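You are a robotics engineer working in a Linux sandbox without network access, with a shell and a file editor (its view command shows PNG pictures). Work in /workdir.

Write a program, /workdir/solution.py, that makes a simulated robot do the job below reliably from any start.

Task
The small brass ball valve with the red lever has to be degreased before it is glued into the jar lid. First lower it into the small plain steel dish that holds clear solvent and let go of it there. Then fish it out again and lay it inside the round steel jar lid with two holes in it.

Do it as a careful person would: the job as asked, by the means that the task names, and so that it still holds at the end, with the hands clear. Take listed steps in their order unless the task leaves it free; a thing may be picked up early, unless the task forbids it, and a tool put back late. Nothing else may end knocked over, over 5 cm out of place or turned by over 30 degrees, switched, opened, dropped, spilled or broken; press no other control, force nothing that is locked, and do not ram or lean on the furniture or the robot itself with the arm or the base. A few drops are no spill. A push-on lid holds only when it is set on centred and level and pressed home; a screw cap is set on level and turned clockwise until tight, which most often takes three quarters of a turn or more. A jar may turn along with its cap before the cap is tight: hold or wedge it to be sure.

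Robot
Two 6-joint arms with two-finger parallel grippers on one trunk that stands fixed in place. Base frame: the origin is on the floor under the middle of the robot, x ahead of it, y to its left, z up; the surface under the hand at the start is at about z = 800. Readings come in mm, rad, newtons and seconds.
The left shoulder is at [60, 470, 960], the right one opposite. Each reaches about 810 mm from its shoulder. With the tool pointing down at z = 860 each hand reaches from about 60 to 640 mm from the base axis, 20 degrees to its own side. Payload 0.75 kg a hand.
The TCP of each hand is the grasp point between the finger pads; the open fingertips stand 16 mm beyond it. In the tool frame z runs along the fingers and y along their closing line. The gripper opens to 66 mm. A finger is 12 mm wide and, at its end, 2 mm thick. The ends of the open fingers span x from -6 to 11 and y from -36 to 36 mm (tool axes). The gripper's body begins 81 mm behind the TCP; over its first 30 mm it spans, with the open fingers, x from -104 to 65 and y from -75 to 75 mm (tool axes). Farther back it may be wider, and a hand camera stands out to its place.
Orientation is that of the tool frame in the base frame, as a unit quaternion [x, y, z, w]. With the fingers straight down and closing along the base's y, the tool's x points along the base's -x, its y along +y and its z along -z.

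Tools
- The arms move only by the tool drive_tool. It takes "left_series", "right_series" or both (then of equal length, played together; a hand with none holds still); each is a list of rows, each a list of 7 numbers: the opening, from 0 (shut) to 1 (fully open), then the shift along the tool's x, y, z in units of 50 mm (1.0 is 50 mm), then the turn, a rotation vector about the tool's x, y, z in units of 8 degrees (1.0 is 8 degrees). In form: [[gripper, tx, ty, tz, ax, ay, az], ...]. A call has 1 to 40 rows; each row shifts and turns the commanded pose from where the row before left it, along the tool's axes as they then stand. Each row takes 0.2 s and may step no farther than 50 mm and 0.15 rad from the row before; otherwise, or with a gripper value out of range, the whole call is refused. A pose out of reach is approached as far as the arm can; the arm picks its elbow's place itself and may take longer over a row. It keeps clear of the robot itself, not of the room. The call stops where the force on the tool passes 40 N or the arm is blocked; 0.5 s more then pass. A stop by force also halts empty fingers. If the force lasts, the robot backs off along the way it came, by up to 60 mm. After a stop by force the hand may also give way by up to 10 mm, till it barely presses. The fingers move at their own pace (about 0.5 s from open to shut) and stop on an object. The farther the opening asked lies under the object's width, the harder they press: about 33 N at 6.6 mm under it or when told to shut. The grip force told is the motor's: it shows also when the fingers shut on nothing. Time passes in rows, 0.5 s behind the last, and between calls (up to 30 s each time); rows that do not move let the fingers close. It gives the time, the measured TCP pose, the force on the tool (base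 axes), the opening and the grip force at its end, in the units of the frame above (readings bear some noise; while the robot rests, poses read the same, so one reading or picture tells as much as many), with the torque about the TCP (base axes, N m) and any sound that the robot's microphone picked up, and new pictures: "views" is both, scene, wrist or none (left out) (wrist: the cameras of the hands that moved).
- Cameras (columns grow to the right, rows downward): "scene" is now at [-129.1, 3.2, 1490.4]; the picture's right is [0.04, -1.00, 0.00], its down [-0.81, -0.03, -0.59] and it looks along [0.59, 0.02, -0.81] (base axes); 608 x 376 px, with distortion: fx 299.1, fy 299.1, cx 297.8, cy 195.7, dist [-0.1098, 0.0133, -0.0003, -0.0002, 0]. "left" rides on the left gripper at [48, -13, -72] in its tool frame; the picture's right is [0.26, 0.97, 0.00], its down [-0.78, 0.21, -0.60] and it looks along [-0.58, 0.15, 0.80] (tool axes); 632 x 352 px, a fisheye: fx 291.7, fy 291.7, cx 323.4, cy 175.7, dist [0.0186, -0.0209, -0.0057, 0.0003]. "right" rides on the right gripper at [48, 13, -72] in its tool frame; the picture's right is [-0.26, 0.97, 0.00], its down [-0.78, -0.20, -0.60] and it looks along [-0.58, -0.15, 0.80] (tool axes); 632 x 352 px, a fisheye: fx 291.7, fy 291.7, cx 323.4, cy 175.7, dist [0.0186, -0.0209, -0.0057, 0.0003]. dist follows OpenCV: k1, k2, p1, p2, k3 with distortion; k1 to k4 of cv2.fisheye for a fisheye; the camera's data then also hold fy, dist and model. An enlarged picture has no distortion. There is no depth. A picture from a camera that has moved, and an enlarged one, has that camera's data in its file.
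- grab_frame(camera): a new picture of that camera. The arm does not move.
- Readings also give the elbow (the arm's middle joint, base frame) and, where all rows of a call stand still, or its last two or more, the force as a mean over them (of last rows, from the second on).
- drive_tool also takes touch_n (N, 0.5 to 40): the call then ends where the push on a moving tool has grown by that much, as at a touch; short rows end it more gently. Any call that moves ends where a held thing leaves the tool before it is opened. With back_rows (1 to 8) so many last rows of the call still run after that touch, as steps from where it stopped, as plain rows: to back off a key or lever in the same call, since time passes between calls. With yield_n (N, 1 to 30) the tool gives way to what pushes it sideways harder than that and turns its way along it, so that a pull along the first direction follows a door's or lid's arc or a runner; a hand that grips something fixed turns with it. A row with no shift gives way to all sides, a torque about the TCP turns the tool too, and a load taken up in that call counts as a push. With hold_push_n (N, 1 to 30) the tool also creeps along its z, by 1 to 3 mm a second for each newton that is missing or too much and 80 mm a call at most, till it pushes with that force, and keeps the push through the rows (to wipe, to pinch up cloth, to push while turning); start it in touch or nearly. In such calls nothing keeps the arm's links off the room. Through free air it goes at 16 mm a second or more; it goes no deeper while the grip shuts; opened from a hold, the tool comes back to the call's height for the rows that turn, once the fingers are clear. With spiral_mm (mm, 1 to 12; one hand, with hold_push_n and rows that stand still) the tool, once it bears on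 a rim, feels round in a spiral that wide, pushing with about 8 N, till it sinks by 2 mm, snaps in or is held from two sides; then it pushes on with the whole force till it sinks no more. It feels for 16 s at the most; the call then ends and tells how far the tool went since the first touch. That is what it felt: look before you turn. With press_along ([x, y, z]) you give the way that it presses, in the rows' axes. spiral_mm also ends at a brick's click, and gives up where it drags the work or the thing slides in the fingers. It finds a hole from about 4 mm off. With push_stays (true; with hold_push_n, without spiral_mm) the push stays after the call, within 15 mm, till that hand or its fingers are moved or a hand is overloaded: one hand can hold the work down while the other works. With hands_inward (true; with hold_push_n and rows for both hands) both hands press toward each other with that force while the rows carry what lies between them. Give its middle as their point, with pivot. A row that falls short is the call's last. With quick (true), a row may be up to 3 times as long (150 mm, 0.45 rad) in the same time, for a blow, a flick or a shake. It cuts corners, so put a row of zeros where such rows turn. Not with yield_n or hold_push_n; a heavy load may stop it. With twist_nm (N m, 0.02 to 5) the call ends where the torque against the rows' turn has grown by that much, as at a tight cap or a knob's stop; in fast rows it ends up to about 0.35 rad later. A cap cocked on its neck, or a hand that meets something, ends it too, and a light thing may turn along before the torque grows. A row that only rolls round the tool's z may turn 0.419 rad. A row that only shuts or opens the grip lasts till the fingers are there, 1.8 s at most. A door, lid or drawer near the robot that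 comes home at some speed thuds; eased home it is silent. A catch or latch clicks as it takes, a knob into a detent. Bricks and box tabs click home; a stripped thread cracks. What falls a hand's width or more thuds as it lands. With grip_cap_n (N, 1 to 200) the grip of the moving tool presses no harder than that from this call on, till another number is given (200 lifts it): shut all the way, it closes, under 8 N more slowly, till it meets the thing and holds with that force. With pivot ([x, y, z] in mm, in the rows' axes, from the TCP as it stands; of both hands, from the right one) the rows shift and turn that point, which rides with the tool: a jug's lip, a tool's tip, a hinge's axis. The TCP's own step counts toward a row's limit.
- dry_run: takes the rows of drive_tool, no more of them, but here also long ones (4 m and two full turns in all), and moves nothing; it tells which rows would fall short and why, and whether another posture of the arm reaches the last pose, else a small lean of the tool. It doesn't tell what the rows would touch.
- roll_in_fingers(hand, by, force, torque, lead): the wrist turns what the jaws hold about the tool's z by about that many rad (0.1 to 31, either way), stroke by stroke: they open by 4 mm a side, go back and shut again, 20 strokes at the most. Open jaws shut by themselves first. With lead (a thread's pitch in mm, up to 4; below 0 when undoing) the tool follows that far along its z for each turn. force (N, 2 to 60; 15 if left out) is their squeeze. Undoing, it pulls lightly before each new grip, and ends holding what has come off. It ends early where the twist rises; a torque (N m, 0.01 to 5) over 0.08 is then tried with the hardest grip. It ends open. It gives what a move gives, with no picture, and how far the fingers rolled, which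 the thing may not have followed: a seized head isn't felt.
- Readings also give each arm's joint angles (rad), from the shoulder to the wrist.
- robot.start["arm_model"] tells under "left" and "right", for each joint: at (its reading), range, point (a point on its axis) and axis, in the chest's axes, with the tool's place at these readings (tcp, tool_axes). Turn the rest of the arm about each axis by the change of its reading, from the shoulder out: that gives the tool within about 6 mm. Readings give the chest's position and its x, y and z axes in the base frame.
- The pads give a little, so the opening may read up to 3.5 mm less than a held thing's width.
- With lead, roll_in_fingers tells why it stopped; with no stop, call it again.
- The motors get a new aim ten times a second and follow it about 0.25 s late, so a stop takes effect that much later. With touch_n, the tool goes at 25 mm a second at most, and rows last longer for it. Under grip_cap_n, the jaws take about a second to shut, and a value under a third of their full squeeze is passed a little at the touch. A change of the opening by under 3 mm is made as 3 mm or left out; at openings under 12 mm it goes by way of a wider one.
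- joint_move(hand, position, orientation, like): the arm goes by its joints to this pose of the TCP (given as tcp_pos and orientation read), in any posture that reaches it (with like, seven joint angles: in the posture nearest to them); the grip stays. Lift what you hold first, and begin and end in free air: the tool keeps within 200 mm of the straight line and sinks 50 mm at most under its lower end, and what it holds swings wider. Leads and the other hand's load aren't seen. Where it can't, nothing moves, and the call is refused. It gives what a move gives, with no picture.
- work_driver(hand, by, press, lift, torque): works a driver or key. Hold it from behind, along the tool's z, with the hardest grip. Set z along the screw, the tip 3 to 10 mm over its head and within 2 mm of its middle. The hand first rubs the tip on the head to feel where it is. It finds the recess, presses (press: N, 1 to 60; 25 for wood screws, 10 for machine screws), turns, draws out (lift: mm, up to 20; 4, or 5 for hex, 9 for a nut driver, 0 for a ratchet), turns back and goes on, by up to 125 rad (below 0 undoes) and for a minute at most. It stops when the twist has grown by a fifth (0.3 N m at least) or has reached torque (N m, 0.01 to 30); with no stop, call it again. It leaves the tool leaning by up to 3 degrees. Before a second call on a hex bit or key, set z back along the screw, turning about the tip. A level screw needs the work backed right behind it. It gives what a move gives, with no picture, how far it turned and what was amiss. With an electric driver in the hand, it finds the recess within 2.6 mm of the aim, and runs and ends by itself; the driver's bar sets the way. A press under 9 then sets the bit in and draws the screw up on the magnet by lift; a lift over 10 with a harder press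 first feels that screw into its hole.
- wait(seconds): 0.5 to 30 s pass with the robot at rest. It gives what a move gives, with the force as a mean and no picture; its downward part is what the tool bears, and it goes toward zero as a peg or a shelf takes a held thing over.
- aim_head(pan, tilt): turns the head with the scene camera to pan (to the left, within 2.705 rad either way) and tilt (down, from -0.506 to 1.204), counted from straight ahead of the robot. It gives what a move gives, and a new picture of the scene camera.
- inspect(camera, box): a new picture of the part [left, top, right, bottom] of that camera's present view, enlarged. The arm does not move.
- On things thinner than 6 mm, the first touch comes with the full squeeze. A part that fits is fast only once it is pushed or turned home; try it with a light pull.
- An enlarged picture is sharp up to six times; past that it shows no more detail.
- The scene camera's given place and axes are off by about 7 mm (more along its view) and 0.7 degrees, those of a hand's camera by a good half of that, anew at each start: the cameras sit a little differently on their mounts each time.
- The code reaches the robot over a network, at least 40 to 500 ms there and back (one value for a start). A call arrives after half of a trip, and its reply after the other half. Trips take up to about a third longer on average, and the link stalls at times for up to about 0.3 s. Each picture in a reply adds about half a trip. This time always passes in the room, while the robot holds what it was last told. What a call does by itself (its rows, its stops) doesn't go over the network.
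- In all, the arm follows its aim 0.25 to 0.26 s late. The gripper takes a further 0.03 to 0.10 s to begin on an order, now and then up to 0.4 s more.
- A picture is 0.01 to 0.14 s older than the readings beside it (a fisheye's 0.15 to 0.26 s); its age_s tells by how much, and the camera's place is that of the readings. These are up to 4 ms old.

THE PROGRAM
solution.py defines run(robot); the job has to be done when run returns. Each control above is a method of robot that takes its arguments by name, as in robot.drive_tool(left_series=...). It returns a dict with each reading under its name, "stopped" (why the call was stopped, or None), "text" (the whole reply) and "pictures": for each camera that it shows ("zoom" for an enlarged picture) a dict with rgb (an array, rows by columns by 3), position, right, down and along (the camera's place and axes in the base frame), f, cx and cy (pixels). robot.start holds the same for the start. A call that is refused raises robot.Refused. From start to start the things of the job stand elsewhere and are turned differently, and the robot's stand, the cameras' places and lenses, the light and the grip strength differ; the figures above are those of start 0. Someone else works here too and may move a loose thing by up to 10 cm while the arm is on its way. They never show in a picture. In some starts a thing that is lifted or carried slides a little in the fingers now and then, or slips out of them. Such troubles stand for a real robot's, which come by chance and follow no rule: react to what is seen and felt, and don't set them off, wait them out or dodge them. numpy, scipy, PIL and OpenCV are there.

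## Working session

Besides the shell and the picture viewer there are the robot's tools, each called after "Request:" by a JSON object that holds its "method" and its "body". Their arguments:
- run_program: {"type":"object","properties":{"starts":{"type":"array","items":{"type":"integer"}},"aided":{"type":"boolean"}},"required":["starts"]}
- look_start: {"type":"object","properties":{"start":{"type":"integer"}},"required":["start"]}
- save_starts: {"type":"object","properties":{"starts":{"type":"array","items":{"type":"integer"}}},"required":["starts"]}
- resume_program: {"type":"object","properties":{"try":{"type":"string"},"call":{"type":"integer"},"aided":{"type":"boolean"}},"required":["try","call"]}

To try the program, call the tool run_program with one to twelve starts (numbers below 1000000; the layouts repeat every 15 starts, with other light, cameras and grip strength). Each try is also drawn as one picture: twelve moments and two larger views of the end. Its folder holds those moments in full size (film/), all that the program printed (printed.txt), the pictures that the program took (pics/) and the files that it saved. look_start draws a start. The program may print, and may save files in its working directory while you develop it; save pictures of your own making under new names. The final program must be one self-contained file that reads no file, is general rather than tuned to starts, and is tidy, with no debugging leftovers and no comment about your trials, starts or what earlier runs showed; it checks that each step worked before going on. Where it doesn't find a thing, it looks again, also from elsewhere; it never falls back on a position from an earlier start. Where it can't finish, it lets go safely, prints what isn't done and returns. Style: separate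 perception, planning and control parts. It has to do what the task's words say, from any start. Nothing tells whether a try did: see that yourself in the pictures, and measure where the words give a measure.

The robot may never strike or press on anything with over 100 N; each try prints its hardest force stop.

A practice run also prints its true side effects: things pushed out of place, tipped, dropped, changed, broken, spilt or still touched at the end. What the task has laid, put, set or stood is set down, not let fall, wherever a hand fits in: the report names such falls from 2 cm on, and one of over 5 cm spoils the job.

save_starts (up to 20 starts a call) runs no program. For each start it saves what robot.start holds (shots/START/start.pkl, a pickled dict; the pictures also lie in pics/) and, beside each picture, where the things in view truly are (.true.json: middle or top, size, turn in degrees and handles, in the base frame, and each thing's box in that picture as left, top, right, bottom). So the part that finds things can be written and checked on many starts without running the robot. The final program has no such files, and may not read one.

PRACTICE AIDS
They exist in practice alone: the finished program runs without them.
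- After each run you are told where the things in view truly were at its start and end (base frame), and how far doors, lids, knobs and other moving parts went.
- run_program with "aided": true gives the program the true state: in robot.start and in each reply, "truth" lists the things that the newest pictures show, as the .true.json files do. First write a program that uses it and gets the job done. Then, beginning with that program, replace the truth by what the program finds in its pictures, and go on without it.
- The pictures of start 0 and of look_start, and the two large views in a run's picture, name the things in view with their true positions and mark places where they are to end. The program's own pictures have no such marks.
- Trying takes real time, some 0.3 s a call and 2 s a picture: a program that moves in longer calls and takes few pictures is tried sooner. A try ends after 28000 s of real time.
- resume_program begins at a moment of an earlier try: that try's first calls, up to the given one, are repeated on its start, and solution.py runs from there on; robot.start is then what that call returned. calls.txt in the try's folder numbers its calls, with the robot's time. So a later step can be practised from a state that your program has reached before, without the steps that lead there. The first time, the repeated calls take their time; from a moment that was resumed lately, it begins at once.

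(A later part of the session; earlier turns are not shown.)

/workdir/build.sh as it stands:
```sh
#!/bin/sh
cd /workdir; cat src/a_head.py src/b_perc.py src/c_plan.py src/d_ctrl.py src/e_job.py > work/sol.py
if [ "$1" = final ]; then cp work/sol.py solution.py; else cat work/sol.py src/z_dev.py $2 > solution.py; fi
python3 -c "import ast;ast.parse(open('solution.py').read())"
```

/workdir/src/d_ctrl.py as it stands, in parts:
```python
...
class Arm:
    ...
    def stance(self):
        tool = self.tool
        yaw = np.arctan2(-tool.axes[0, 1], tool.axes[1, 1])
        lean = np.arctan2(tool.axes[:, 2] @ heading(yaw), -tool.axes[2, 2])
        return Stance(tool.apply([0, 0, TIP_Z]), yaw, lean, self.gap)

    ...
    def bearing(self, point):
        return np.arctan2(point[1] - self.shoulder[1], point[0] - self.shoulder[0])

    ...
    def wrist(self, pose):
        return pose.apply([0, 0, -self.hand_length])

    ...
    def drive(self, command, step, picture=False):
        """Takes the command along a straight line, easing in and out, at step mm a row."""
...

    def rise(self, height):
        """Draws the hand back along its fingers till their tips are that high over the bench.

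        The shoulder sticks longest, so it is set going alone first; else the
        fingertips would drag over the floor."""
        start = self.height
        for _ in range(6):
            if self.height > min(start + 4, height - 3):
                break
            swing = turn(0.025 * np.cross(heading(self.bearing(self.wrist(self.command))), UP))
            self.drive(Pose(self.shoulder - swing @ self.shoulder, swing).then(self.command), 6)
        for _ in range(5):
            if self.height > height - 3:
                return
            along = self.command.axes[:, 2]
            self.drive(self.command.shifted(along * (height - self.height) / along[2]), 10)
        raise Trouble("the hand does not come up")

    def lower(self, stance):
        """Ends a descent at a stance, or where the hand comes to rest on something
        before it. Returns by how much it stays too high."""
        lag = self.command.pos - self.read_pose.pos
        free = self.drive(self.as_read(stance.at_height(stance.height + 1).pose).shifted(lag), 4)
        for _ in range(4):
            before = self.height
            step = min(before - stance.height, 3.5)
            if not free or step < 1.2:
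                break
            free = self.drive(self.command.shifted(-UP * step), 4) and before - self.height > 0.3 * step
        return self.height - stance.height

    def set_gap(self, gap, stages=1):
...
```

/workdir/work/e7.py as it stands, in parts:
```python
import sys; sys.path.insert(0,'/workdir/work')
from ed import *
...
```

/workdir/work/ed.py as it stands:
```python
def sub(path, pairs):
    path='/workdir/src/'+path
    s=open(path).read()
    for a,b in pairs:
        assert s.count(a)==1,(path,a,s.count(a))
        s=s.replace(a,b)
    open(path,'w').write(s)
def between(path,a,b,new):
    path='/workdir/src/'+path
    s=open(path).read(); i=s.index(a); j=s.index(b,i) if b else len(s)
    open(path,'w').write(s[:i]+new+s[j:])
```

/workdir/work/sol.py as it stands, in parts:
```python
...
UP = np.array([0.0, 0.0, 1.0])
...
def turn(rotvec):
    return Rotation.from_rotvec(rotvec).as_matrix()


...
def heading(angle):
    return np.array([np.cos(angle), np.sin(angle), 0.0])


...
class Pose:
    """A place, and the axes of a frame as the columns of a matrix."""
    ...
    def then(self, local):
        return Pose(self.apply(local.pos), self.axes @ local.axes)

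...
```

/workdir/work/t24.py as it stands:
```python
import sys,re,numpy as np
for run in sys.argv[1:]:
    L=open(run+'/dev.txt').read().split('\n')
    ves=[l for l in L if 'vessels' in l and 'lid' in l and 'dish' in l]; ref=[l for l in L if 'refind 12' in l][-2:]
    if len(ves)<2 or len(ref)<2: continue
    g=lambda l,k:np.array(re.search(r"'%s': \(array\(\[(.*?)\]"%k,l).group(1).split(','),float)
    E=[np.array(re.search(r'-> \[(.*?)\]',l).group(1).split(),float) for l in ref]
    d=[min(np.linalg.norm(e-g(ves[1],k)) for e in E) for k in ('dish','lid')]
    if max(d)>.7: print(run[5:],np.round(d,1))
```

```bash
cd /workdir && cat > work/e8.py <<'EOF'
import sys; sys.path.insert(0,'/workdir/work')
from ed import *
sub('d_ctrl.py',[('''    def rise(self, height):''','''    def _lift_shoulder(self, angle):
        swing = turn(angle * np.cross(heading(self.bearing(self.wrist(self.command))), UP))
        self.drive(Pose(self.shoulder - swing @ self.shoulder, swing).then(self.command), 6)

    def rise(self, height):'''),
('''            swing = turn(0.025 * np.cross(heading(self.bearing(self.wrist(self.command))), UP))
            self.drive(Pose(self.shoulder - swing @ self.shoulder, swing).then(self.command), 6)
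''','''            self._lift_shoulder(0.025)
'''),
('''        """Ends a descent at a stance, or where the hand comes to rest on something
        before it. Returns by how much it stays too high."""''','''        """Ends a descent at a stance, or where the hand comes to rest on something before it,
        and takes the weight off, lest moving fingers drag a vessel. Returns by how much it stayed too high."""'''),
('''        return self.height - stance.height
''','''        short = self.height - stance.height
        self._lift_shoulder(0.018)
        return short
''')])
EOF
python3 work/e8.py; ./build.sh; cat > work/t25.py <<'EOF'
import sys,re,numpy as np
out=[]
for run in sys.argv[1:]:
    L=open(run+'/dev.txt').read().split('\n'); P=[]; plan=None
    for l in L:
        m=re.search(r'plan_(grasp|release) \[(.*?)\]',l)
        if m: plan=float(m.group(2).split()[2])
        m=re.search(r'#\d+ .* tip \[(.*?)\].* gap (\S+) lag \[(.*?)\]',l)
        if m: P.append((float(m.group(1).split()[2]),float(m.group(2)),float(m.group(3).split()[2]),plan))
    s=''
    for i in range(2,len(P)):
        if abs(P[i][1]-P[i-1][1])>10 and P[i][0]<818: s+=' | %4.1f %4.1f %4.1f lag %4.1f'%(P[i-2][0]-P[i][3],P[i-1][0]-P[i][3],P[i][0]-P[i][3],P[i][2])
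    print('%-16s'%run[5:],s)
EOF
python3 work/t25.py runs/026_start108 runs/026_start157 runs/028_start108889 runs/028_start64445 runs/031_start108889
```

```text
026_start108      |  2.5  0.2 -0.2 lag -0.5 | 14.1  1.0  1.7 lag -1.9 |  2.2 -0.2 -0.7 lag -5.8 |  3.3 -0.6 -2.3 lag -2.0
026_start157      | 17.7  1.0  0.6 lag -2.4 |  2.0  1.9  0.2 lag -4.5 |  1.6  0.5  1.3 lag -5.6 | 14.5  0.7  1.8 lag -1.1
028_start108889   |  1.7  1.7  1.0 lag -3.0 |  1.8  1.8  1.5 lag -5.3 |  1.6  1.5  1.1 lag -5.9 | 14.2  1.0  1.2 lag  0.3
028_start64445    |  1.4 -0.2 -0.5 lag -1.6 | 12.9  0.8  1.5 lag -3.5 | 19.7 -0.3 -0.1 lag -4.2 |  2.7 -0.2 -1.9 lag -5.0
031_start108889   |  1.8  1.7  0.9 lag -3.0 |  1.8  2.0  2.2 lag -5.7 |  1.6  1.4  1.0 lag -5.7 |  1.3  0.7  0.8 lag -0.7
```

Request:
{"method": "run_program", "body": {"starts": [108,157,108889,64445,3059,141]}}

```text
start 108: the program ran to its end; ended at 132 s after 77 calls; force stops 0; side effects: none; picture: runs/032_start108/film.png
truly, at the start (base frame, mm): 
truly, at the end (base frame, mm): 
truly, parts that move: red valve lever turns from 90 (shut) to 0 (open) degrees: 24.1 at the start, 24.1 to 24.2 on the way, 24.2 at the end
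Done: the valve has been in the solvent and lies in the lid.

start 157: the program ran to its end; ended at 140 s after 79 calls; force stops 0; side effects: none; picture: runs/032_start157/film.png
truly, at the start (base frame, mm): 
truly, at the end (base frame, mm): 
truly, parts that move: red valve lever turns from 90 (shut) to 0 (open) degrees: 23.9 at the start, 23.9 to 23.9 on the way, 23.9 at the end
Done: the valve has been in the solvent and lies in the lid.

start 108889: the program ran to its end; ended at 136 s after 79 calls; force stops 0; side effects: none; picture: runs/032_start108889/film.png
truly, at the start (base frame, mm): 
truly, at the end (base frame, mm): 
truly, parts that move: red valve lever turns from 90 (shut) to 0 (open) degrees: 24 at the start, 24 to 24 on the way, 24 at the end
Done: the valve has been in the solvent and lies in the lid.

start 64445: the program ran to its end; ended at 158 s after 79 calls; force stops 0; side effects: none; picture: runs/032_start64445/film.png
truly, at the start (base frame, mm): 
truly, at the end (base frame, mm): brass ball valve middle [348.0, -42.0, 810.0], turned -97.0 degrees; steel solvent dish middle [445.0, 153.0, 816.0], turned 178.0 degrees; steel jar lid middle [350.0, -45.0, 815.0], turned -38.0 degrees; brass lock nut middle [495.0, 560.0, 803.0], turned -50.0 degrees; sandpaper scrap middle [528.0, 528.0, 801.0], its own corners [[487.0, 525.0, 800.0], [521.0, 487.0, 805.0], [570.0, 531.0, 802.0], [535.0, 570.0, 802.0]], 100% lying open
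truly, parts that move: red valve lever turns from 90 (shut) to 0 (open) degrees: 24 at the start, 24 to 24 on the way, 24 at the end
Done: the valve has been in the solvent and lies in the lid.

start 3059: the program ran to its end; ended at 150 s after 78 calls; force stops 0; side effects: none; picture: runs/032_start3059/film.png
truly, at the start (base frame, mm): 
truly, at the end (base frame, mm): 
truly, parts that move: red valve lever turns from 90 (shut) to 0 (open) degrees: 24 at the start, 24 to 24 on the way, 24 at the end
Done: the valve has been in the solvent and lies in the lid.

start 141: the program ran to its end; ended at 146 s after 78 calls; force stops 0; side effects: none; picture: runs/032_start141/film.png
truly, at the start (base frame, mm): 
truly, at the end (base frame, mm): brass ball valve middle [278.0, -98.0, 810.0], turned -131.0 degrees; steel solvent dish middle [423.0, 134.0, 816.0], turned 61.0 degrees; steel jar lid middle [283.0, -101.0, 815.0], turned 73.0 degrees; brass lock nut middle [445.0, 560.0, 803.0], turned -50.0 degrees; sandpaper scrap middle [478.0, 528.0, 801.0], its own corners [[437.0, 525.0, 800.0], [471.0, 487.0, 805.0], [520.0, 531.0, 802.0], [485.0, 570.0, 802.0]], 100% lying open; blue shop towel middle [605.0, -461.0, 811.0], its own corners [[544.0, -401.0, 803.0], [540.0, -413.0, 808.0], [524.0, -423.0, 810.0], [544.0, -402.0, 818.0]], 29% lying open
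truly, parts that move: red valve lever turns from 90 (shut) to 0 (open) degrees: 24 at the start, 24 to 24.1 on the way, 24.1 at the end
Done: the valve has been in the solvent and lies in the lid.
```

```bash
cd /workdir && python3 work/t25.py runs/032_*; echo moved:; python3 work/t24.py runs/032*
```

```text
032_start108      | -0.5  0.0  0.6 lag 10.2 |  1.1  1.5  2.8 lag  3.0 |  0.5  0.2 -0.1 lag  2.6 |  0.7  0.3  0.6 lag  6.4
032_start108889   |  1.0  3.6  3.9 lag  7.1 |  4.2  4.5  4.9 lag -2.0 |  1.4  2.3  2.9 lag  0.9 |  2.2  4.4  3.9 lag  7.9
032_start141      | -0.9  2.9  3.1 lag  6.7 |  3.6  3.9  4.0 lag  0.7 |  0.9  1.1  0.4 lag  4.7 |  0.8  2.4  2.5 lag  9.0
032_start157      |  0.5  1.8  0.8 lag  9.3 |  1.0  1.2  1.5 lag  0.1 |  0.9  1.8  2.3 lag  2.6 |  1.3  1.7  0.6 lag 13.0
032_start3059     |  0.5  2.2  3.0 lag 10.2 |  3.9  4.0  4.3 lag -0.3 |  0.7  0.3  0.6 lag  1.9 |  0.4  3.7  4.2 lag 12.2
032_start64445    |  1.1  2.9  2.8 lag  8.6 |  1.1  1.7  1.7 lag  3.3 |  0.7  0.6  0.6 lag  2.2 |  0.4  0.4 -1.0 lag  4.2
moved:
032_start108889 [0.9 0. ]
```

```bash
cd /workdir && sed -i 's/self._lift_shoulder(0.018)/self._lift_shoulder(0.012)/' src/d_ctrl.py && ./build.sh
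```

```text
(no output)
```

Request:
{"method": "run_program", "body": {"starts": [108,157,108889,3059,501,612,723,834,945,1056,1167,1278]}}

```text
start 108: the program ran to its end; ended at 133 s after 79 calls; force stops 0; side effects: none; picture: runs/033_start108/film.png
truly, at the start (base frame, mm): 
truly, at the end (base frame, mm): 
truly, parts that move: red valve lever turns from 90 (shut) to 0 (open) degrees: 24.2 at the start, 24.2 to 24.3 on the way, 24.3 at the end
Done: the valve has been in the solvent and lies in the lid.

start 157: the program ran to its end; ended at 154 s after 89 calls; force stops 0; side effects: none; picture: runs/033_start157/film.png
truly, at the start (base frame, mm): 
truly, at the end (base frame, mm): 
truly, parts that move: red valve lever turns from 90 (shut) to 0 (open) degrees: 23.9 at the start, 23.9 to 23.9 on the way, 23.9 at the end
Done: the valve has been in the solvent and lies in the lid.

start 108889: the program ran to its end; ended at 138 s after 79 calls; force stops 0; side effects: none; picture: runs/033_start108889/film.png
truly, at the start (base frame, mm): 
truly, at the end (base frame, mm): 
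truly, parts that move: red valve lever turns from 90 (shut) to 0 (open) degrees: 23.9 at the start, 23.9 to 23.9 on the way, 23.9 at the end
Done: the valve has been in the solvent and lies in the lid.

start 3059: the program ran to its end; ended at 151 s after 79 calls; force stops 0; side effects: none; picture: runs/033_start3059/film.png
truly, at the start (base frame, mm): 
truly, at the end (base frame, mm): 
truly, parts that move: red valve lever turns from 90 (shut) to 0 (open) degrees: 24 at the start, 24 to 24 on the way, 24 at the end
Done: the valve has been in the solvent and lies in the lid.

start 501: the program ran to its end; ended at 240 s after 109 calls; force stops 0; side effects: none; picture: runs/033_start501/film.png
truly, at the start (base frame, mm): 
truly, at the end (base frame, mm): brass ball valve middle [279.0, -101.0, 811.0], turned -4.0 degrees; steel solvent dish middle [423.0, 132.0, 816.0], turned 62.0 degrees; steel jar lid middle [283.0, -101.0, 815.0], turned 73.0 degrees; brass lock nut middle [445.0, 560.0, 803.0], turned -50.0 degrees; sandpaper scrap middle [478.0, 528.0, 801.0], its own corners [[437.0, 525.0, 800.0], [471.0, 487.0, 805.0], [520.0, 531.0, 802.0], [485.0, 570.0, 802.0]], 100% lying open; blue shop towel middle [605.0, -461.0, 811.0], its own corners [[544.0, -401.0, 803.0], [540.0, -413.0, 808.0], [524.0, -423.0, 810.0], [544.0, -402.0, 818.0]], 29% lying open
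truly, parts that move: red valve lever turns from 90 (shut) to 0 (open) degrees: 24 at the start, 23.9 to 24 on the way, 23.9 at the end
The valve has slipped out of the fingers; picking it up again.
Done: the valve has been in the solvent and lies in the lid.

start 612: the program ran to its end; ended at 132 s after 78 calls; force stops 0; side effects: none; picture: runs/033_start612/film.png
truly, at the start (base frame, mm): 
truly, at the end (base frame, mm): 
truly, parts that move: red valve lever turns from 90 (shut) to 0 (open) degrees: 24 at the start, 23.9 to 24 on the way, 23.9 at the end
Done: the valve has been in the solvent and lies in the lid.

start 723: the program ran to its end; ended at 145 s after 77 calls; force stops 0; side effects: none; picture: runs/033_start723/film.png
truly, at the start (base frame, mm): 
truly, at the end (base frame, mm): 
truly, parts that move: red valve lever turns from 90 (shut) to 0 (open) degrees: 24.1 at the start, 24.1 to 24.1 on the way, 24.1 at the end
Done: the valve has been in the solvent and lies in the lid.

start 834: the program ran to its end; ended at 132 s after 77 calls; force stops 0; side effects: none; picture: runs/033_start834/film.png
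truly, at the start (base frame, mm): 
truly, at the end (base frame, mm): brass ball valve middle [333.0, -28.0, 810.0], turned -87.0 degrees; steel solvent dish middle [332.0, 252.0, 816.0], turned 43.0 degrees; steel jar lid middle [338.0, -31.0, 815.0], turned 97.0 degrees; brass lock nut middle [445.0, 560.0, 803.0], turned -50.0 degrees; sandpaper scrap middle [478.0, 528.0, 801.0], its own corners [[437.0, 525.0, 800.0], [471.0, 487.0, 805.0], [520.0, 531.0, 802.0], [485.0, 570.0, 802.0]], 100% lying open; blue shop towel middle [605.0, -461.0, 811.0], its own corners [[544.0, -401.0, 803.0], [540.0, -413.0, 808.0], [524.0, -423.0, 810.0], [544.0, -402.0, 818.0]], 29% lying open
truly, parts that move: red valve lever turns from 90 (shut) to 0 (open) degrees: 24 at the start, 23.9 to 24 on the way, 23.9 at the end
Done: the valve has been in the solvent and lies in the lid.

start 945: the program ran to its end; ended at 148 s after 79 calls; force stops 0; side effects: none; picture: runs/033_start945/film.png
truly, at the start (base frame, mm): 
truly, at the end (base frame, mm): 
truly, parts that move: red valve lever turns from 90 (shut) to 0 (open) degrees: 24 at the start, 24 to 24 on the way, 24 at the end
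Done: the valve has been in the solvent and lies in the lid.

start 1056: the program ran to its end; ended at 154 s after 79 calls; force stops 0; side effects: none; picture: runs/033_start1056/film.png
truly, at the start (base frame, mm): 
truly, at the end (base frame, mm): 
truly, parts that move: red valve lever turns from 90 (shut) to 0 (open) degrees: 24 at the start, 24 to 24 on the way, 24 at the end
Done: the valve has been in the solvent and lies in the lid.

start 1167: the program ran to its end; ended at 148 s after 81 calls; force stops 0; side effects: none; picture: runs/033_start1167/film.png
truly, at the start (base frame, mm): 
truly, at the end (base frame, mm): 
truly, parts that move: red valve lever turns from 90 (shut) to 0 (open) degrees: 23.9 at the start, 23.9 to 23.9 on the way, 23.9 at the end
Done: the valve has been in the solvent and lies in the lid.

start 1278: the program ran to its end; ended at 126 s after 78 calls; force stops 0; side effects: none; picture: runs/033_start1278/film.png
truly, at the start (base frame, mm): 
truly, at the end (base frame, mm): 
truly, parts that move: red valve lever turns from 90 (shut) to 0 (open) degrees: 23.9 at the start, 23.9 to 23.9 on the way, 23.9 at the end
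Done: the valve has been in the solvent and lies in the lid.
```

```bash
cd /workdir && python3 work/t25.py runs/033_*; echo moved:; python3 work/t24.py runs/033*; python3 work/summ.py runs/033_* | cut -c1-128
```

```text
033_start1056     | -1.1  0.8  1.2 lag  5.0 |  2.0  2.6  2.6 lag  0.2 |  0.7  0.8  0.9 lag  1.8 |  0.8  4.3  4.6 lag  2.3
033_start108      | -0.2  1.9  3.0 lag  4.8 |  3.6  4.1  4.1 lag -2.9 |  0.9  0.6  0.5 lag -0.9 |  0.2  0.1 -0.1 lag  6.5
033_start108889   |  1.6  1.2  0.0 lag  5.4 |  1.4  1.8  1.1 lag -0.1 |  1.2  1.8  1.4 lag -1.0 |  1.4  5.0  4.9 lag  2.4
033_start1167     |  1.0  2.4  1.6 lag  5.0 |  1.5  2.2  1.7 lag  0.0 | -0.1  0.2  0.4 lag  1.1 |  0.3  3.0  2.9 lag  4.8
033_start1278     |  1.0  2.0  2.9 lag  5.2 |  3.7  3.8  3.3 lag -2.2 |  1.0  0.7  0.6 lag -1.2 |  0.4  3.0  2.7 lag  5.2
033_start157      |  0.9  1.6  1.7 lag  3.9 |  1.2  1.3  1.2 lag -2.6 |  0.0  0.0  1.1 lag -1.1 |  1.1  2.1  2.6 lag  7.1
033_start3059     |  0.1  0.7  0.6 lag  7.7 |  1.2  1.8  2.4 lag  0.6 |  0.2 -0.3 -0.7 lag -1.2 | -0.7  0.2 -0.1 lag  8.8
033_start501      | -0.5  3.3  4.8 lag  2.2 |  0.2 -0.1  0.5 lag -0.4 |  1.1  1.0  0.2 lag  0.2 |  0.8  0.1 -0.7 lag -0.2 |  2.5  1.9  1.9 lag  3.2
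033_start612      |  0.8  3.2  3.0 lag  6.4 |  1.0  1.2  0.9 lag  2.2 |  1.2  2.0  2.7 lag  1.9 |  2.0  2.2  2.5 lag  7.4
033_start723      |  1.0  2.8  4.2 lag  5.2 |  5.1  5.1  2.9 lag -4.0 | -0.6 -0.6 -1.1 lag  0.3 |  1.0  1.2  1.4 lag  3.3
033_start834      |  0.9  1.2  1.1 lag  6.4 |  2.0  2.4  2.4 lag -1.4 | -0.8  0.2  1.0 lag -0.1 |  0.7  1.7  1.9 lag  6.8
033_start945      |  0.5  1.5  2.3 lag  7.6 |  0.4  0.6  0.9 lag -0.2 |  0.7  0.9  1.5 lag  0.5 |  1.0  2.5  3.0 lag  5.9
moved:
033_start501 [1.7 0.1]
033_start723 [2.  0.1]
033_start1056 | survey pick >dish pick >lid Svalve withdraw | mountNone 1 of 3 minscore 0.54 Vnone 0 Rnone 0 locfail 1 Fmax 30 s
033_start108 | survey pick >dish pick >lid Svalve withdraw | mountNone 0 of 2 minscore 0.61 Vnone 0 Rnone 0 locfail 1 Fmax 31 st
033_start108889 | survey pick >dish pick >lid Svalve withdraw | mountNone 0 of 2 minscore 0.59 Vnone 0 Rnone 0 locfail 0 Fmax 34
033_start1167 | survey pick >dish pick >lid Svalve withdraw | mountNone 1 of 3 minscore 0.54 Vnone 0 Rnone 0 locfail 1 Fmax 31 s
033_start1278 | survey pick >dish pick >lid Svalve withdraw | mountNone 0 of 2 minscore 0.6 Vnone 0 Rnone 0 locfail 0 Fmax 31 st
033_start157 | survey pick >dish pick >lid Svalve withdraw | mountNone 0 of 2 minscore 0.56 Vnone 0 Rnone 0 locfail 2 Fmax 31 st
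033_start3059 | survey pick >dish pick >lid Svalve withdraw | mountNone 0 of 2 minscore 0.57 Vnone 0 Rnone 0 locfail 1 Fmax 32 s
033_start501 | survey pick >dish Svalve pick >dish pick >lid Svalve withdraw | mountNone 0 of 2 minscore 0.51 Vnone 1 Rnone 0 lo
033_start612 | survey pick >dish pick >lid Svalve withdraw | mountNone 0 of 2 minscore 0.57 Vnone 0 Rnone 0 locfail 1 Fmax 32 st
033_start723 | survey pick >dish pick >lid Svalve withdraw | mountNone 0 of 2 minscore 0.59 Vnone 0 Rnone 0 locfail 1 Fmax 32 st
033_start834 | survey pick >dish pick >lid Svalve withdraw | mountNone 0 of 2 minscore 0.53 Vnone 0 Rnone 0 locfail 1 Fmax 32 st
033_start945 | survey pick >dish pick >lid Svalve withdraw | mountNone 0 of 2 minscore 0.5 Vnone 0 Rnone 0 locfail 0 Fmax 28 sto
```

```bash
cd /workdir && cat runs/033_start501/dev.txt | head -150
```

```text
== survey
  #1 t=3 l 10 tip [ 304.4  520.1 1082.5] yaw 0 lean -0 gap 66.1 lag [-4.5 -0.3  2.4] F [13.  2.  5.] grip 0.2 
  #2 t=7 r 17 tip [ 299.6 -521.6 1078.1] yaw -0 lean -1 gap 66.1 lag [0.2 1.8 6.8] F [-2.  2. -9.] grip 0.0 
    vessels {'dish': (array([426.6, 118.8]), 65.3), 'lid': (array([ 286.9, -112.9]), 75.2)}
    find_valve 12 [627.  107.  808.5] yaw 0 roll 3 pitch 0 score 0.64
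  #16 t=24 l 18 tip [474.6 233.  913. ] yaw -16 lean 6 gap 66.1 lag [ 2.1 -1.4 -3. ] F [-15.   8.   0.] grip 0.0 
    vessels {'dish': (array([416.9, 120.7]), 64.6), 'lid': (array([ 278.3, -109.5]), 74.5)}
    find_valve 12 [614.4 109.1 808.5] yaw 0 roll 6 pitch 0 score 0.63
    mount [ 48.7  -9.6 -75. ]
  #18 t=31 l 4 tip [450.5 270.1 899.8] yaw -16 lean 4 gap 66.1 lag [ 1.6  1.  10.1] F [ 16. -10.  -2.] grip 0.1 
    mount [ 48.2  -9.6 -75. ]
    correct [ -7.9 -12.9  -4.9] [-1.7  2.6  3.5] tip [441.9 256.7 894.9] yaw -13 lean 2 gap 66.1
== pick
    plan_grasp [617.5 104.1 804.9] yaw 0 lean 31 gap 47.0 w 27.0
  #20 t=36 l 13 tip [574.6 106.5 877.9] yaw 0 lean 31 gap 47.0 lag [ 0.1 -2.3 -2. ] F [-17.  15.   1.] grip 0.0 
  #21 t=38 l 7 tip [590.  105.  849.6] yaw 0 lean 31 gap 47.0 lag [ 1.6 -0.8 -1.7] F [-17.  14.   3.] grip 0.0 
    correct [-7.3 -3.4 -8.2] [-1.9  2.7  3.6] tip [590.6 114.5 846.3] yaw 0 lean 31 gap 47.0
    find_valve 1 [614.2 109.3 808.5] yaw 0 roll 6 pitch 0 score 0.61
    plan_grasp [617.4 104.3 805.1] yaw 0 lean 33 gap 47.0 w 27.0
  #22 t=46 l 6 tip [606.2 105.4 823.2] yaw 0 lean 33 gap 47.0 lag [ 0.9 -1.1 -2.2] F [-14.  11.   4.] grip 0.0 
    correct [-6.6 -2.5 -8. ] [-1.9  2.6  3.6] tip [606.9 106.4 823.5] yaw 0 lean 33 gap 47.0
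    find_valve 1 [614.  108.8 808.5] yaw -2 roll 0 pitch 0 score 0.61
    plan_grasp [617.1 103.9 805.1] yaw -2 lean 33 gap 46.7 w 26.7
  #23 t=50 l 6 tip [614.8 102.1 804.6] yaw -2 lean 33 gap 47.0 lag [ 2.4  0.7 -0.8] F [-19.  16.   4.] grip 0.1 
  #24 t=52 l 3 tip [616.4 100.9 808.4] yaw -2 lean 33 gap 47.0 lag [2.1 0.9 3.4] F [-13.  10.   2.] grip 0.1 
    correct [-6.7 -3.  -7.7] [-1.9  2.6  3.8] tip [616.3 100.4 808.7] yaw -2 lean 33 gap 47.0
    find_valve 1 [613.2 108.4 808.5] yaw 0 roll 0 pitch 0 score 0.59
  #26 t=56 l 7 tip [617.5 100.4 809.9] yaw -1 lean 33 gap 21.6 lag [0.9 0.8 2.2] F [-18.  15.   1.] grip 26.8 
  #27 t=58 l 4 tip [617.7 100.2 809.8] yaw -2 lean 33 gap 21.6 lag [ 3.  -0.8 18.9] F [-4.  3. -4.] grip 26.8 
  #28 t=60 l 4 tip [618.4 100.3 815. ] yaw -1 lean 34 gap 21.6 lag [ 4.3 -2.6 30.4] F [ 21. -19.  -8.] grip 27.2 
  #29 t=62 l 6 tip [592.2 102.  856.6] yaw -1 lean 34 gap 21.6 lag [ 0.6 -1.7 27. ] F [ 21. -16.  -5.] grip 26.9 
== set_down dish
    plan_release [415.3 120.3 808.1] yaw -2 lean 33 gap 42.7
  #30 t=66 l 14 tip [409.5 117.6 865.6] yaw -1 lean 33 gap 0.0 lag [0. 0. 0.] F [1. 1. 0.] grip 20.7 stopped in row 10 (left hand): the held thing left the tool; the commanded pose is now the measured one
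  #31 t=68 l 5 tip [409.  117.6 865.3] yaw -1 lean 33 gap 45.9 lag [0.4 0.1 0.3] F [ 2. -4.  1.] grip 0.0 
    correct [-1.3  0.3 -8.1] [-0.7  1.8  4.6] tip [414.7 121.3 864.9] yaw -0 lean 34 gap 45.9
    refind 1 125 [416.9 120.7] -> [417.6 120.3] [ 62. 100.]
    find_valve 1 None
== search_valve
  #33 t=83 l 4 tip [414.1 122.1 864.8] yaw -0 lean 34 gap 45.9 lag [ 1.9 -2.1 12.5] F [-0.  1. -8.] grip 0.1 
  #34 t=85 l 4 tip [415.2 119.6 876.7] yaw -1 lean 34 gap 45.9 lag [ 1.7 -1.  13. ] F [ 3. -6. -7.] grip 0.0 
  #35 t=86 l 3 tip [407.9 119.6 893. ] yaw -1 lean 35 gap 45.9 lag [-1.  -0.4 10. ] F [  9. -13.  -5.] grip 0.1 
  #36 t=91 l 18 tip [ 298.3  519.5 1084.1] yaw -0 lean 0 gap 45.9 lag [1.8 0.1 0.8] F [-9. -3. -9.] grip 0.0 
    refind 12 125 [417.6 120.3] -> [416.7 120.2] [100. 100.]
    refind 12 125 [ 278.3 -109.5] -> [ 278.4 -109.4] [100.  92.]
    find_valve 12 [417.5  96.8 814.2] yaw -165 roll -150 pitch -12 score 0.51
== pick
    plan_grasp [416.6  91.5 809.3] yaw -153 lean 15 gap 37.3 w 26.3
  #49 t=114 l 35 tip [432.4  99.3 880.9] yaw -153 lean 15 gap 36.9 lag [ 0.2  0.3 -4.9] F [-19.  16.  -3.] grip 0.1 
  #50 t=116 l 6 tip [428.3  95.1 855.3] yaw -153 lean 15 gap 36.9 lag [-2.3  1.1 -7.3] F [ 3. -2.  5.] grip 0.1 
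    correct [-4.1 -9.3 -0.8] [-1.1  3.3  2.5] tip [425.   85.4 862.8] yaw -155 lean 16 gap 36.9
    refind 1 125 [416.7 120.2] -> [416.5 119.6] [48. 95.]
    find_valve 1 [420.5  97.4 811.5] yaw -162 roll -156 pitch 0 score 0.64
    plan_grasp [419.9  91.6 806.7] yaw -142 lean 17 gap 37.8 w 26.8
  #51 t=120 l 4 tip [433.6 104.3 860.4] yaw -143 lean 18 gap 36.9 lag [ 2.5  0.6 15.7] F [ 16. -13.  -3.] grip 0.1 
  #52 t=123 l 10 tip [425.6  93.4 828.4] yaw -142 lean 17 gap 36.9 lag [-2.2  0.8 -7.4] F [ 1. -0.  5.] grip 0.0 
    correct [ -3.4 -10.   -0.1] [-1.   3.5  2.8] tip [426.3  92.7 829.1] yaw -142 lean 17 gap 36.9
    refind 1 125 [416.5 119.6] -> [416.8 119.4] [42. 98.]
    find_valve 1 [420.6  96.8 811.5] yaw -161 roll -153 pitch 0 score 0.65
    plan_grasp [420.1  91.1 806.7] yaw -141 lean 17 gap 37.5 w 26.5
  #53 t=127 l 7 tip [420.3  90.6 806.9] yaw -141 lean 17 gap 36.9 lag [-2.   1.4 -6.6] F [ 2. -0.  4.] grip 0.1 
  #54 t=129 l 3 tip [419.3  90.7 806.6] yaw -141 lean 17 gap 36.9 lag [ 0.2  0.2 -0.1] F [-13.   9.   1.] grip 0.1 
    correct [-3.  -9.8  0.2] [-1.2  3.6  2.7] tip [419.7  90.9 806.9] yaw -141 lean 17 gap 36.9
    find_valve 1 [420.7  97.1 811.5] yaw -159 roll -150 pitch 0 score 0.57
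  #56 t=134 l 7 tip [421.   90.4 807.2] yaw -141 lean 17 gap 26.3 lag [-1.1  0.6 -0.4] F [ 9. -7.  3.] grip 25.7 
  #57 t=136 l 4 tip [420.2  90.7 807.6] yaw -141 lean 17 gap 25.6 lag [ 2.2 -1.8 12.2] F [11. -9. -4.] grip 23.7 
  #58 t=138 l 4 tip [421.   90.  811.5] yaw -141 lean 17 gap 25.6 lag [ 3.8 -3.  21.2] F [  1.  -0. -10.] grip 24.1 
  #59 t=140 l 6 tip [426.4  96.4 853.8] yaw -141 lean 17 gap 25.6 lag [ 4.  -1.1 20.5] F [ -0.  -1. -10.] grip 23.7 
== set_down dish
    plan_release [420.2 122.2 808. ] yaw -141 lean 17 gap 42.5
  #61 t=144 l 4 tip [435.6 134.5 860.2] yaw -141 lean 18 gap 25.6 lag [ 0.4  1.  15.9] F [ 18. -13.  -5.] grip 23.8 
  #62 t=147 l 6 tip [430.7 132.1 846.2] yaw -141 lean 17 gap 25.6 lag [-0.1 -1.1  6.9] F [13. -8. -0.] grip 24.2 
    correct [ -4.4 -10.9  -0.4] [-1.3  3.1  2.9] tip [429.5 131.  845.5] yaw -141 lean 17 gap 25.6
    refind 1 125 [416.8 119.4] -> [416.3 118.6] [ 47. 100.]
    plan_release [419.7 121.4 808. ] yaw -141 lean 17 gap 42.5
  #63 t=150 l 7 tip [425.7 122.1 827.6] yaw -141 lean 17 gap 25.6 lag [-2.8  1.7 -6.6] F [ 2. -1.  4.] grip 23.9 
    correct [ -4.2 -10.7  -0.1] [-1.2  3.   3. ] tip [426.  122.3 827.9] yaw -141 lean 17 gap 25.6
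    refind 1 125 [416.3 118.6] -> [416.7 118.6] [48. 96.]
    plan_release [420.  121.4 808. ] yaw -141 lean 17 gap 42.5
  #64 t=152 l 6 tip [420.3 121.7 809.1] yaw -141 lean 17 gap 25.6 lag [-2.7  1.6 -6.6] F [ 3. -1.  5.] grip 24.1 
  #65 t=154 l 3 tip [419.9 121.  809. ] yaw -141 lean 17 gap 25.7 lag [-1.   1.3 -0.6] F [ 5. -3.  3.] grip 24.4 
  #66 t=156 l 5 tip [419.6 120.7 808.2] yaw -141 lean 17 gap 42.8 lag [-0.7  1.5  0.2] F [ 3. -2.  2.] grip 0.1 
  #67 t=158 l 4 tip [419.6 120.8 808.3] yaw -141 lean 17 gap 42.8 lag [ 1.9 -0.6 12.4] F [ 6. -4. -5.] grip 0.0 
  #68 t=159 l 4 tip [421.4 119.4 818.2] yaw -141 lean 17 gap 42.8 lag [ 2.7 -1.1 15. ] F [ 13. -10.  -5.] grip 0.1 
  #69 t=161 l 5 tip [423.7 124.1 845.5] yaw -141 lean 17 gap 42.8 lag [ 4.5  0.1 17.5] F [ 0. -1. -9.] grip 0.0 
    correct [ -3.8 -10.9  -0.4] [-1.4  3.3  2.9] tip [424.  123.8 845.3] yaw -141 lean 17 gap 42.8
    refind 1 125 [416.7 118.6] -> [416.3 118.1] [ 53. 100.]
    find_valve 1 [419.5 126.2 811.5] yaw -151 roll -152 pitch 0 score 0.70
== pick
    plan_grasp [419.8 120.9 806.6] yaw -151 lean 15 gap 46.4 w 26.4
  #72 t=172 l 5 tip [429.9 125.5 852.4] yaw -151 lean 15 gap 46.8 lag [-0.3  0.7 -4.4] F [-16.  12.  -0.] grip 0.2 
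    correct [ -4.4 -10.7  -1.1] [-1.3  3.2  3.1] tip [429.4 125.7 851.6] yaw -151 lean 15 gap 46.8
    refind 1 125 [416.3 118.1] -> [416.1 118.1] [ 55. 100.]
    find_valve 1 [419.8 125.9 811.5] yaw -153 roll -153 pitch 0 score 0.67
    plan_grasp [420.  120.7 806.4] yaw -153 lean 13 gap 46.5 w 26.5
  #73 t=176 l 6 tip [424.8 121.3 826.7] yaw -153 lean 13 gap 46.8 lag [-1.7  0.8 -5.7] F [-8.  6.  2.] grip 0.0 
    correct [ -4.1 -10.3  -0.7] [-1.1  3.1  3.1] tip [425.1 121.8 827.1] yaw -153 lean 13 gap 46.8
    refind 1 125 [416.1 118.1] -> [416. 118.] [ 50. 100.]
    find_valve 1 [419.8 125.8 811.5] yaw -153 roll -153 pitch 0 score 0.68
    plan_grasp [420.  120.6 806.4] yaw -153 lean 13 gap 46.5 w 26.5
  #74 t=180 l 7 tip [421.  119.7 808.9] yaw -153 lean 13 gap 46.8 lag [-2.4  1.8 -7.2] F [ 2. -0.  5.] grip 0.0 
  #75 t=182 l 2 tip [420.9 119.7 807.2] yaw -153 lean 13 gap 46.8 lag [-2.3  1.8 -8. ] F [ 2. -0.  6.] grip 0.0 
  #76 t=183 l 3 tip [420.4 118.9 806.5] yaw -153 lean 13 gap 46.8 lag [-0.4  1.4 -1.3] F [-4.  2.  1.] grip 0.1 
    correct [ -3.7 -10.6  -0.4] [-1.   3.4  3.1] tip [420.7 118.7 806.8] yaw -153 lean 13 gap 46.8
    find_valve 1 [419.8 125.4 811.5] yaw -153 roll -153 pitch 0 score 0.69
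  #78 t=188 l 7 tip [420.4 118.9 805.7] yaw -153 lean 13 gap 25.2 lag [-0.1  1.2 -0.2] F [ 5. -3.  4.] grip 26.5 
  #79 t=190 l 4 tip [420.4 119.2 806.1] yaw -153 lean 13 gap 25.2 lag [ 2.4 -1.1 11.9] F [ 4. -5. -4.] grip 27.9 
  #80 t=192 l 4 tip [422.1 117.5 811.9] yaw -153 lean 13 gap 25.2 lag [ 3.2 -1.4 18.6] F [ 5. -4. -9.] grip 27.1 
  #81 t=194 l 6 tip [425.2 120.9 851.4] yaw -153 lean 13 gap 25.2 lag [ 4.4 -0.2 20.2] F [ -0.  -1. -10.] grip 26.2 
== set_down lid
    plan_release [ 280.3 -106.7  806.2] yaw -103 lean 13 gap 42.5
  #83 t=201 l 16 tip [285.2 -89.5 878.3] yaw -103 lean 13 gap 25.2 lag [-1.2 -1.4 -2.3] F [-12.  25.  -3.] grip 27.2 
  #84 t=203 l 5 tip [284.2 -95.5 855.9] yaw -103 lean 13 gap 25.2 lag [-1.4 -0.6 -2.9] F [-3.  6.  3.] grip 27.3 
    correct [ 0.5 -0.7 -3. ] [0.1 3.7 2.5] tip [288.2 -85.3 853.3] yaw -104 lean 12 gap 25.2
    refind 1 125 [ 278.4 -109.4] -> [ 278.4 -110. ] [48. 72.]
    plan_release [ 277.7 -107.3  806.2] yaw -93 lean 13 gap 42.5
  #85 t=205 l 4 tip [279.1 -87.3 850.1] yaw -93 lean 11 gap 25.2 lag [-0.8 -3.3 25.8] F [  5. -12.  -7.] grip 26.2 
  #86 t=208 l 10 tip [ 279.2 -102.   821.9] yaw -93 lean 12 gap 25.2 lag [-1.3 -1.7 -0.9] F [-9. 24.  2.] grip 27.1 
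    correct [ 0.7  0.3 -3.1] [0.4 3.5 2.8] tip [ 279.4 -101.   821.7] yaw -93 lean 12 gap 25.2
    refind 1 125 [ 278.4 -110. ] -> [ 277.7 -109.2] [41. 78.]
    plan_release [ 277.  -106.4  806.2] yaw -93 lean 13 gap 42.5
  #87 t=211 l 5 tip [ 276.8 -106.4  808.6] yaw -93 lean 13 gap 25.2 lag [-1.  -1.4 -2.3] F [-4. 10.  3.] grip 27.1 
  #88 t=212 l 2 tip [ 277.3 -107.7  808.7] yaw -93 lean 13 gap 25.2 lag [-1.4 -0.2 -4.8] F [ 0. -1.  4.] grip 26.5 
  #89 t=214 l 3 tip [ 277.4 -107.7  808.1] yaw -93 lean 13 gap 25.2 lag [-0.9 -1.7  3.2] F [-2.  4. -0.] grip 26.6 
  #90 t=216 l 5 tip [ 277.3 -107.9  808.1] yaw -93 lean 13 gap 41.9 lag [-0.8 -1.5  3.2] F [-2.  7.  0.] grip 0.0 
  #91 t=217 l 4 tip [ 277.4 -108.4  808.4] yaw -93 lean 13 gap 41.9 lag [ 0.2 -3.8 18.3] F [  6. -16.  -4.] grip 0.1 
  #92 t=219 l 4 tip [ 278.1 -110.6  816.5] yaw -93 lean 14 gap 41.9 lag [ 0.6 -4.3 25.7] F [ 3. -9. -6.] grip 0.0 
  #93 t=221 l 5 tip [ 275.5 -104.7  851.9] yaw -93 lean 14 gap 41.9 lag [ 1.2 -0.9 21.8] F [ 11. -28.  -3.] grip 0.0 
    correct [ 1.6  0.3 -4.7] [0.3 3.5 2.6] tip [ 276.5 -104.7  850.3] yaw -93 lean 14 gap 41.9
    refind 1 125 [ 277.7 -109.2] -> [ 279.2 -109.4] [49. 76.]
    find_valve 1 [ 274.6 -107.2  810. ] yaw -97 roll -156 pitch 0 score 0.68
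== search_valve
  #95 t=225 l 4 tip [ 276.6 -104.6  861.7] yaw -93 lean 15 gap 41.9 lag [ 1.7 -2.6 25.7] F [ 2. -8. -7.] grip 0.1 
  #96 t=227 l 4 tip [274.6 -99.6 895.6] yaw -93 lean 16 gap 41.9 lag [ 1.8  1.4 20.2] F [ 11. -27.  -2.] grip 0.0 
  #97 t=233 l 24 tip [ 297.8  519.4 1083.6] yaw -0 lean 0 gap 41.9 lag [2.3 0.2 1.3] F [-8. -3. -9.] grip 0.0 
    refind 12 125 [416. 118.] -> [416.6 119. ] [100. 100.]
    refind 12 125 [ 279.2 -109.4] -> [ 278.4 -109.4] [100.  92.]
    find_valve 12 [ 273.6 -108.3  810. ] yaw -92 roll -156 pitch 0 score 0.58
== withdraw
```

```bash
cd /workdir && cat src/d_ctrl.py
```

```text
# ------------------------------------------------------------------- control

class Arm:
    """One arm, moved in the bench frame by way of what its camera last told of it."""

    def __init__(self, robot, side):
        self.robot, self.side, self.reading = robot, side, robot.start
        model = robot.start["arm_model"][side]
        _, shoulder, _, elbow, _, wrist, _ = np.array(model["point"], float)
        self.shoulder = shoulder + robot.start["chest position"]
        self.span = np.linalg.norm(elbow - shoulder) + np.linalg.norm(wrist - elbow)
        self.hand_length = np.linalg.norm(wrist - model["tcp"])
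        self.command = self.read_pose
        self.gap_command = self.gap
        self.offset, self.skew = np.zeros(3), np.eye(3)
        self.mount = self.read_pose.inverse().then(View.of(robot.start["pictures"][side]).pose)

    @property
    def read_pose(self):
        return Pose(np.array(self.reading[self.side + "_tcp_pos"], float),
                    Rotation.from_quat(self.reading[self.side + "_orientation"]).as_matrix())

    @property
    def tool(self):
        """The best estimate of the tool's true pose."""
        read = self.read_pose
        return Pose(read.pos + self.offset, self.skew @ read.axes)

    @property
    def gap(self):
        return self.reading[self.side + "_finger_gap"]

    @property
    def stance(self):
        tool = self.tool
        yaw = np.arctan2(-tool.axes[0, 1], tool.axes[1, 1])
        lean = np.arctan2(tool.axes[:, 2] @ heading(yaw), -tool.axes[2, 2])
        return Stance(tool.apply([0, 0, TIP_Z]), yaw, lean, self.gap)

    @property
    def height(self):
        return self.stance.height

    def bearing(self, point):
        return np.arctan2(point[1] - self.shoulder[1], point[0] - self.shoulder[0])

    def as_read(self, pose):
        return Pose(pose.pos - self.offset, self.skew.T @ pose.axes)

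    def wrist(self, pose):
        return pose.apply([0, 0, -self.hand_length])

    def strain(self, stance):
        """A cost that grows as the elbow straightens, like friction and sag; infinite out of reach."""
        wrist = self.wrist(self.as_read(stance.pose))
        reserve = self.span - np.linalg.norm(wrist - self.shoulder)
        if reserve < 8 or flat_distance(wrist, self.shoulder) < 190 or abs(wrap(stance.yaw - self.bearing(wrist))) > 2:
            return np.inf
        return max(34 - reserve, 0) / 5

    def correct(self, camera_pose):
        """Learns the readings' error from the true pose of the hand camera."""
        true, read = camera_pose.then(self.mount.inverse()), self.read_pose
        self.offset, self.skew = true.pos - read.pos, true.axes @ read.axes.T

    def _play(self, rows, picture=False):
        """Plays rows; False if they were stopped or fell short, which leaves the command at the reading."""
        for first in range(0, len(rows), 40):
            last = first + 40 >= len(rows)
            self.reading = self.robot.drive_tool(**{self.side + "_series": rows[first:first + 40]},
                                                 views="wrist" if picture and last else "none")
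            if self.reading["stopped"] or "out of reach" in self.reading["text"]:
                self.command = self.read_pose
                return False
        return True

    def _still(self, gap):
        return [float(np.clip(gap / FULL_GAP, 0, 1)), 0.0, 0.0, 0.0, 0.0, 0.0, 0.0]

    def drive(self, command, step, picture=False):
        """Takes the command along a straight line, easing in and out, at step mm a row."""
        start, shift = self.command, command.pos - self.command.pos
        swing = rotvec(start.axes.T @ command.axes)
        count = int(np.ceil(max(np.linalg.norm(shift) / step, np.linalg.norm(swing) / 0.08, 1)))
        marks = (1 - np.cos(np.linspace(0, np.pi, count + 1))) / 2
        rows = [[self._still(self.gap_command)[0],
                 *(shift * (b - a) @ start.axes @ turn(swing * a) / 50).tolist(),
                 *(swing * (b - a) / np.radians(8)).tolist()] for a, b in zip(marks, marks[1:])]
        self.command = command
        return self._play(rows + [self._still(self.gap_command)] * (2 if picture else 1), picture)

    def move(self, stance, step=18, picture=False):
        return self.drive(self.as_read(stance.pose), step, picture)

    def _lift_shoulder(self, angle):
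        swing = turn(angle * np.cross(heading(self.bearing(self.wrist(self.command))), UP))
        self.drive(Pose(self.shoulder - swing @ self.shoulder, swing).then(self.command), 6)

    def rise(self, height):
        """Draws the hand back along its fingers till their tips are that high over the bench.

        The shoulder sticks longest, so it is set going alone first; else the
        fingertips would drag over the floor."""
        start = self.height
        for _ in range(6):
            if self.height > min(start + 4, height - 3):
                break
            self._lift_shoulder(0.025)
        for _ in range(5):
            if self.height > height - 3:
                return
            along = self.command.axes[:, 2]
            self.drive(self.command.shifted(along * (height - self.height) / along[2]), 10)
        raise Trouble("the hand does not come up")

    def lower(self, stance):
        """Ends a descent at a stance, or where the hand comes to rest on something before it,
        and takes the weight off, lest moving fingers drag a vessel. Returns by how much it stayed too high."""
        lag = self.command.pos - self.read_pose.pos
        free = self.drive(self.as_read(stance.at_height(stance.height + 1).pose).shifted(lag), 4)
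        for _ in range(4):
            before = self.height
            step = min(before - stance.height, 3.5)
            if not free or step < 1.2:
                break
            free = self.drive(self.command.shifted(-UP * step), 4) and before - self.height > 0.3 * step
        short = self.height - stance.height
        self._lift_shoulder(0.012)
        return short

    def set_gap(self, gap, stages=1):
        gaps = np.linspace(self.gap, gap, stages + 1)[1:]
        self.gap_command = gap
        self._play([self._still(stage) for stage in gaps] + [self._still(gap)] * 2)

    def wait(self, seconds):
        self.reading = self.robot.wait(seconds=seconds)

    def view(self, box=None):
        """The hand camera's present picture, or an enlarged part, posed in the bench frame."""
        if box is not None:
            picture = self.robot.inspect(camera=self.side, box=box)["pictures"]["zoom"]
        else:
            picture = (self.reading.get("pictures") or {}).get(self.side)
            picture = picture or self.robot.grab_frame(camera=self.side)["pictures"][self.side]
        view = View.of(picture)
        axes = self.skew @ view.pose.axes
        return replace(view, pose=Pose(self.tool.apply(self.mount.pos), axes))

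    def park(self):
        """Takes the hand up and aside, out of the scene camera's way."""
        aside = self.shoulder + [240, np.sign(self.shoulder[1]) * 50, 125]
        for _ in range(3):
            if np.linalg.norm(self.stance.tip - aside) < 40:
                return
            self.rise(90)
            self.move(Stance(aside, 0.0, 0.0, FULL_GAP), step=28)


class Head:
    """The scene camera, which looks at the bench in enlarged tiles."""
    TILE = np.array([0.40, 0.25])   # in focal lengths

    def __init__(self, robot):
        self.robot = robot
        self.tilt_error = np.eye(3)
        self.wide = None

    def aim(self, pan, tilt):
        self.wide = View.of(self.robot.aim_head(pan=pan, tilt=tilt)["pictures"]["scene"])

    def levelled(self, view):
        return replace(view, pose=Pose(view.pose.pos, self.tilt_error @ view.pose.axes))

    def tiles(self, x_range, y_range):
        """Enlarged views that cover this part of the bench."""
        pixels = self.wide.project(level_grid(np.linspace(*x_range, 25), np.linspace(*y_range, 25), BENCH_Z))
        size, limit = self.TILE * self.wide.focal, np.array(self.wide.rgb.shape[1::-1])
        pixels = np.clip(pixels.reshape(-1, 2), 1, limit - 1)
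        low = np.minimum(pixels.min(0), limit - size)
        spare = np.maximum(pixels.max(0) - low - size, 0)
        counts = np.ceil(spare / (0.88 * size)).astype(int) + 1
        views = []
        for corner in itertools.product(*(np.linspace(a, a + b, n) for a, b, n in zip(low, spare, counts))):
            if ((pixels >= corner) & (pixels <= corner + size)).all(1).sum() > 12:
                box = [int(v) for v in (*corner, *(corner + size))]
                views.append(self.levelled(View.of(self.robot.inspect(camera="scene", box=box)["pictures"]["zoom"])))
        return views
```

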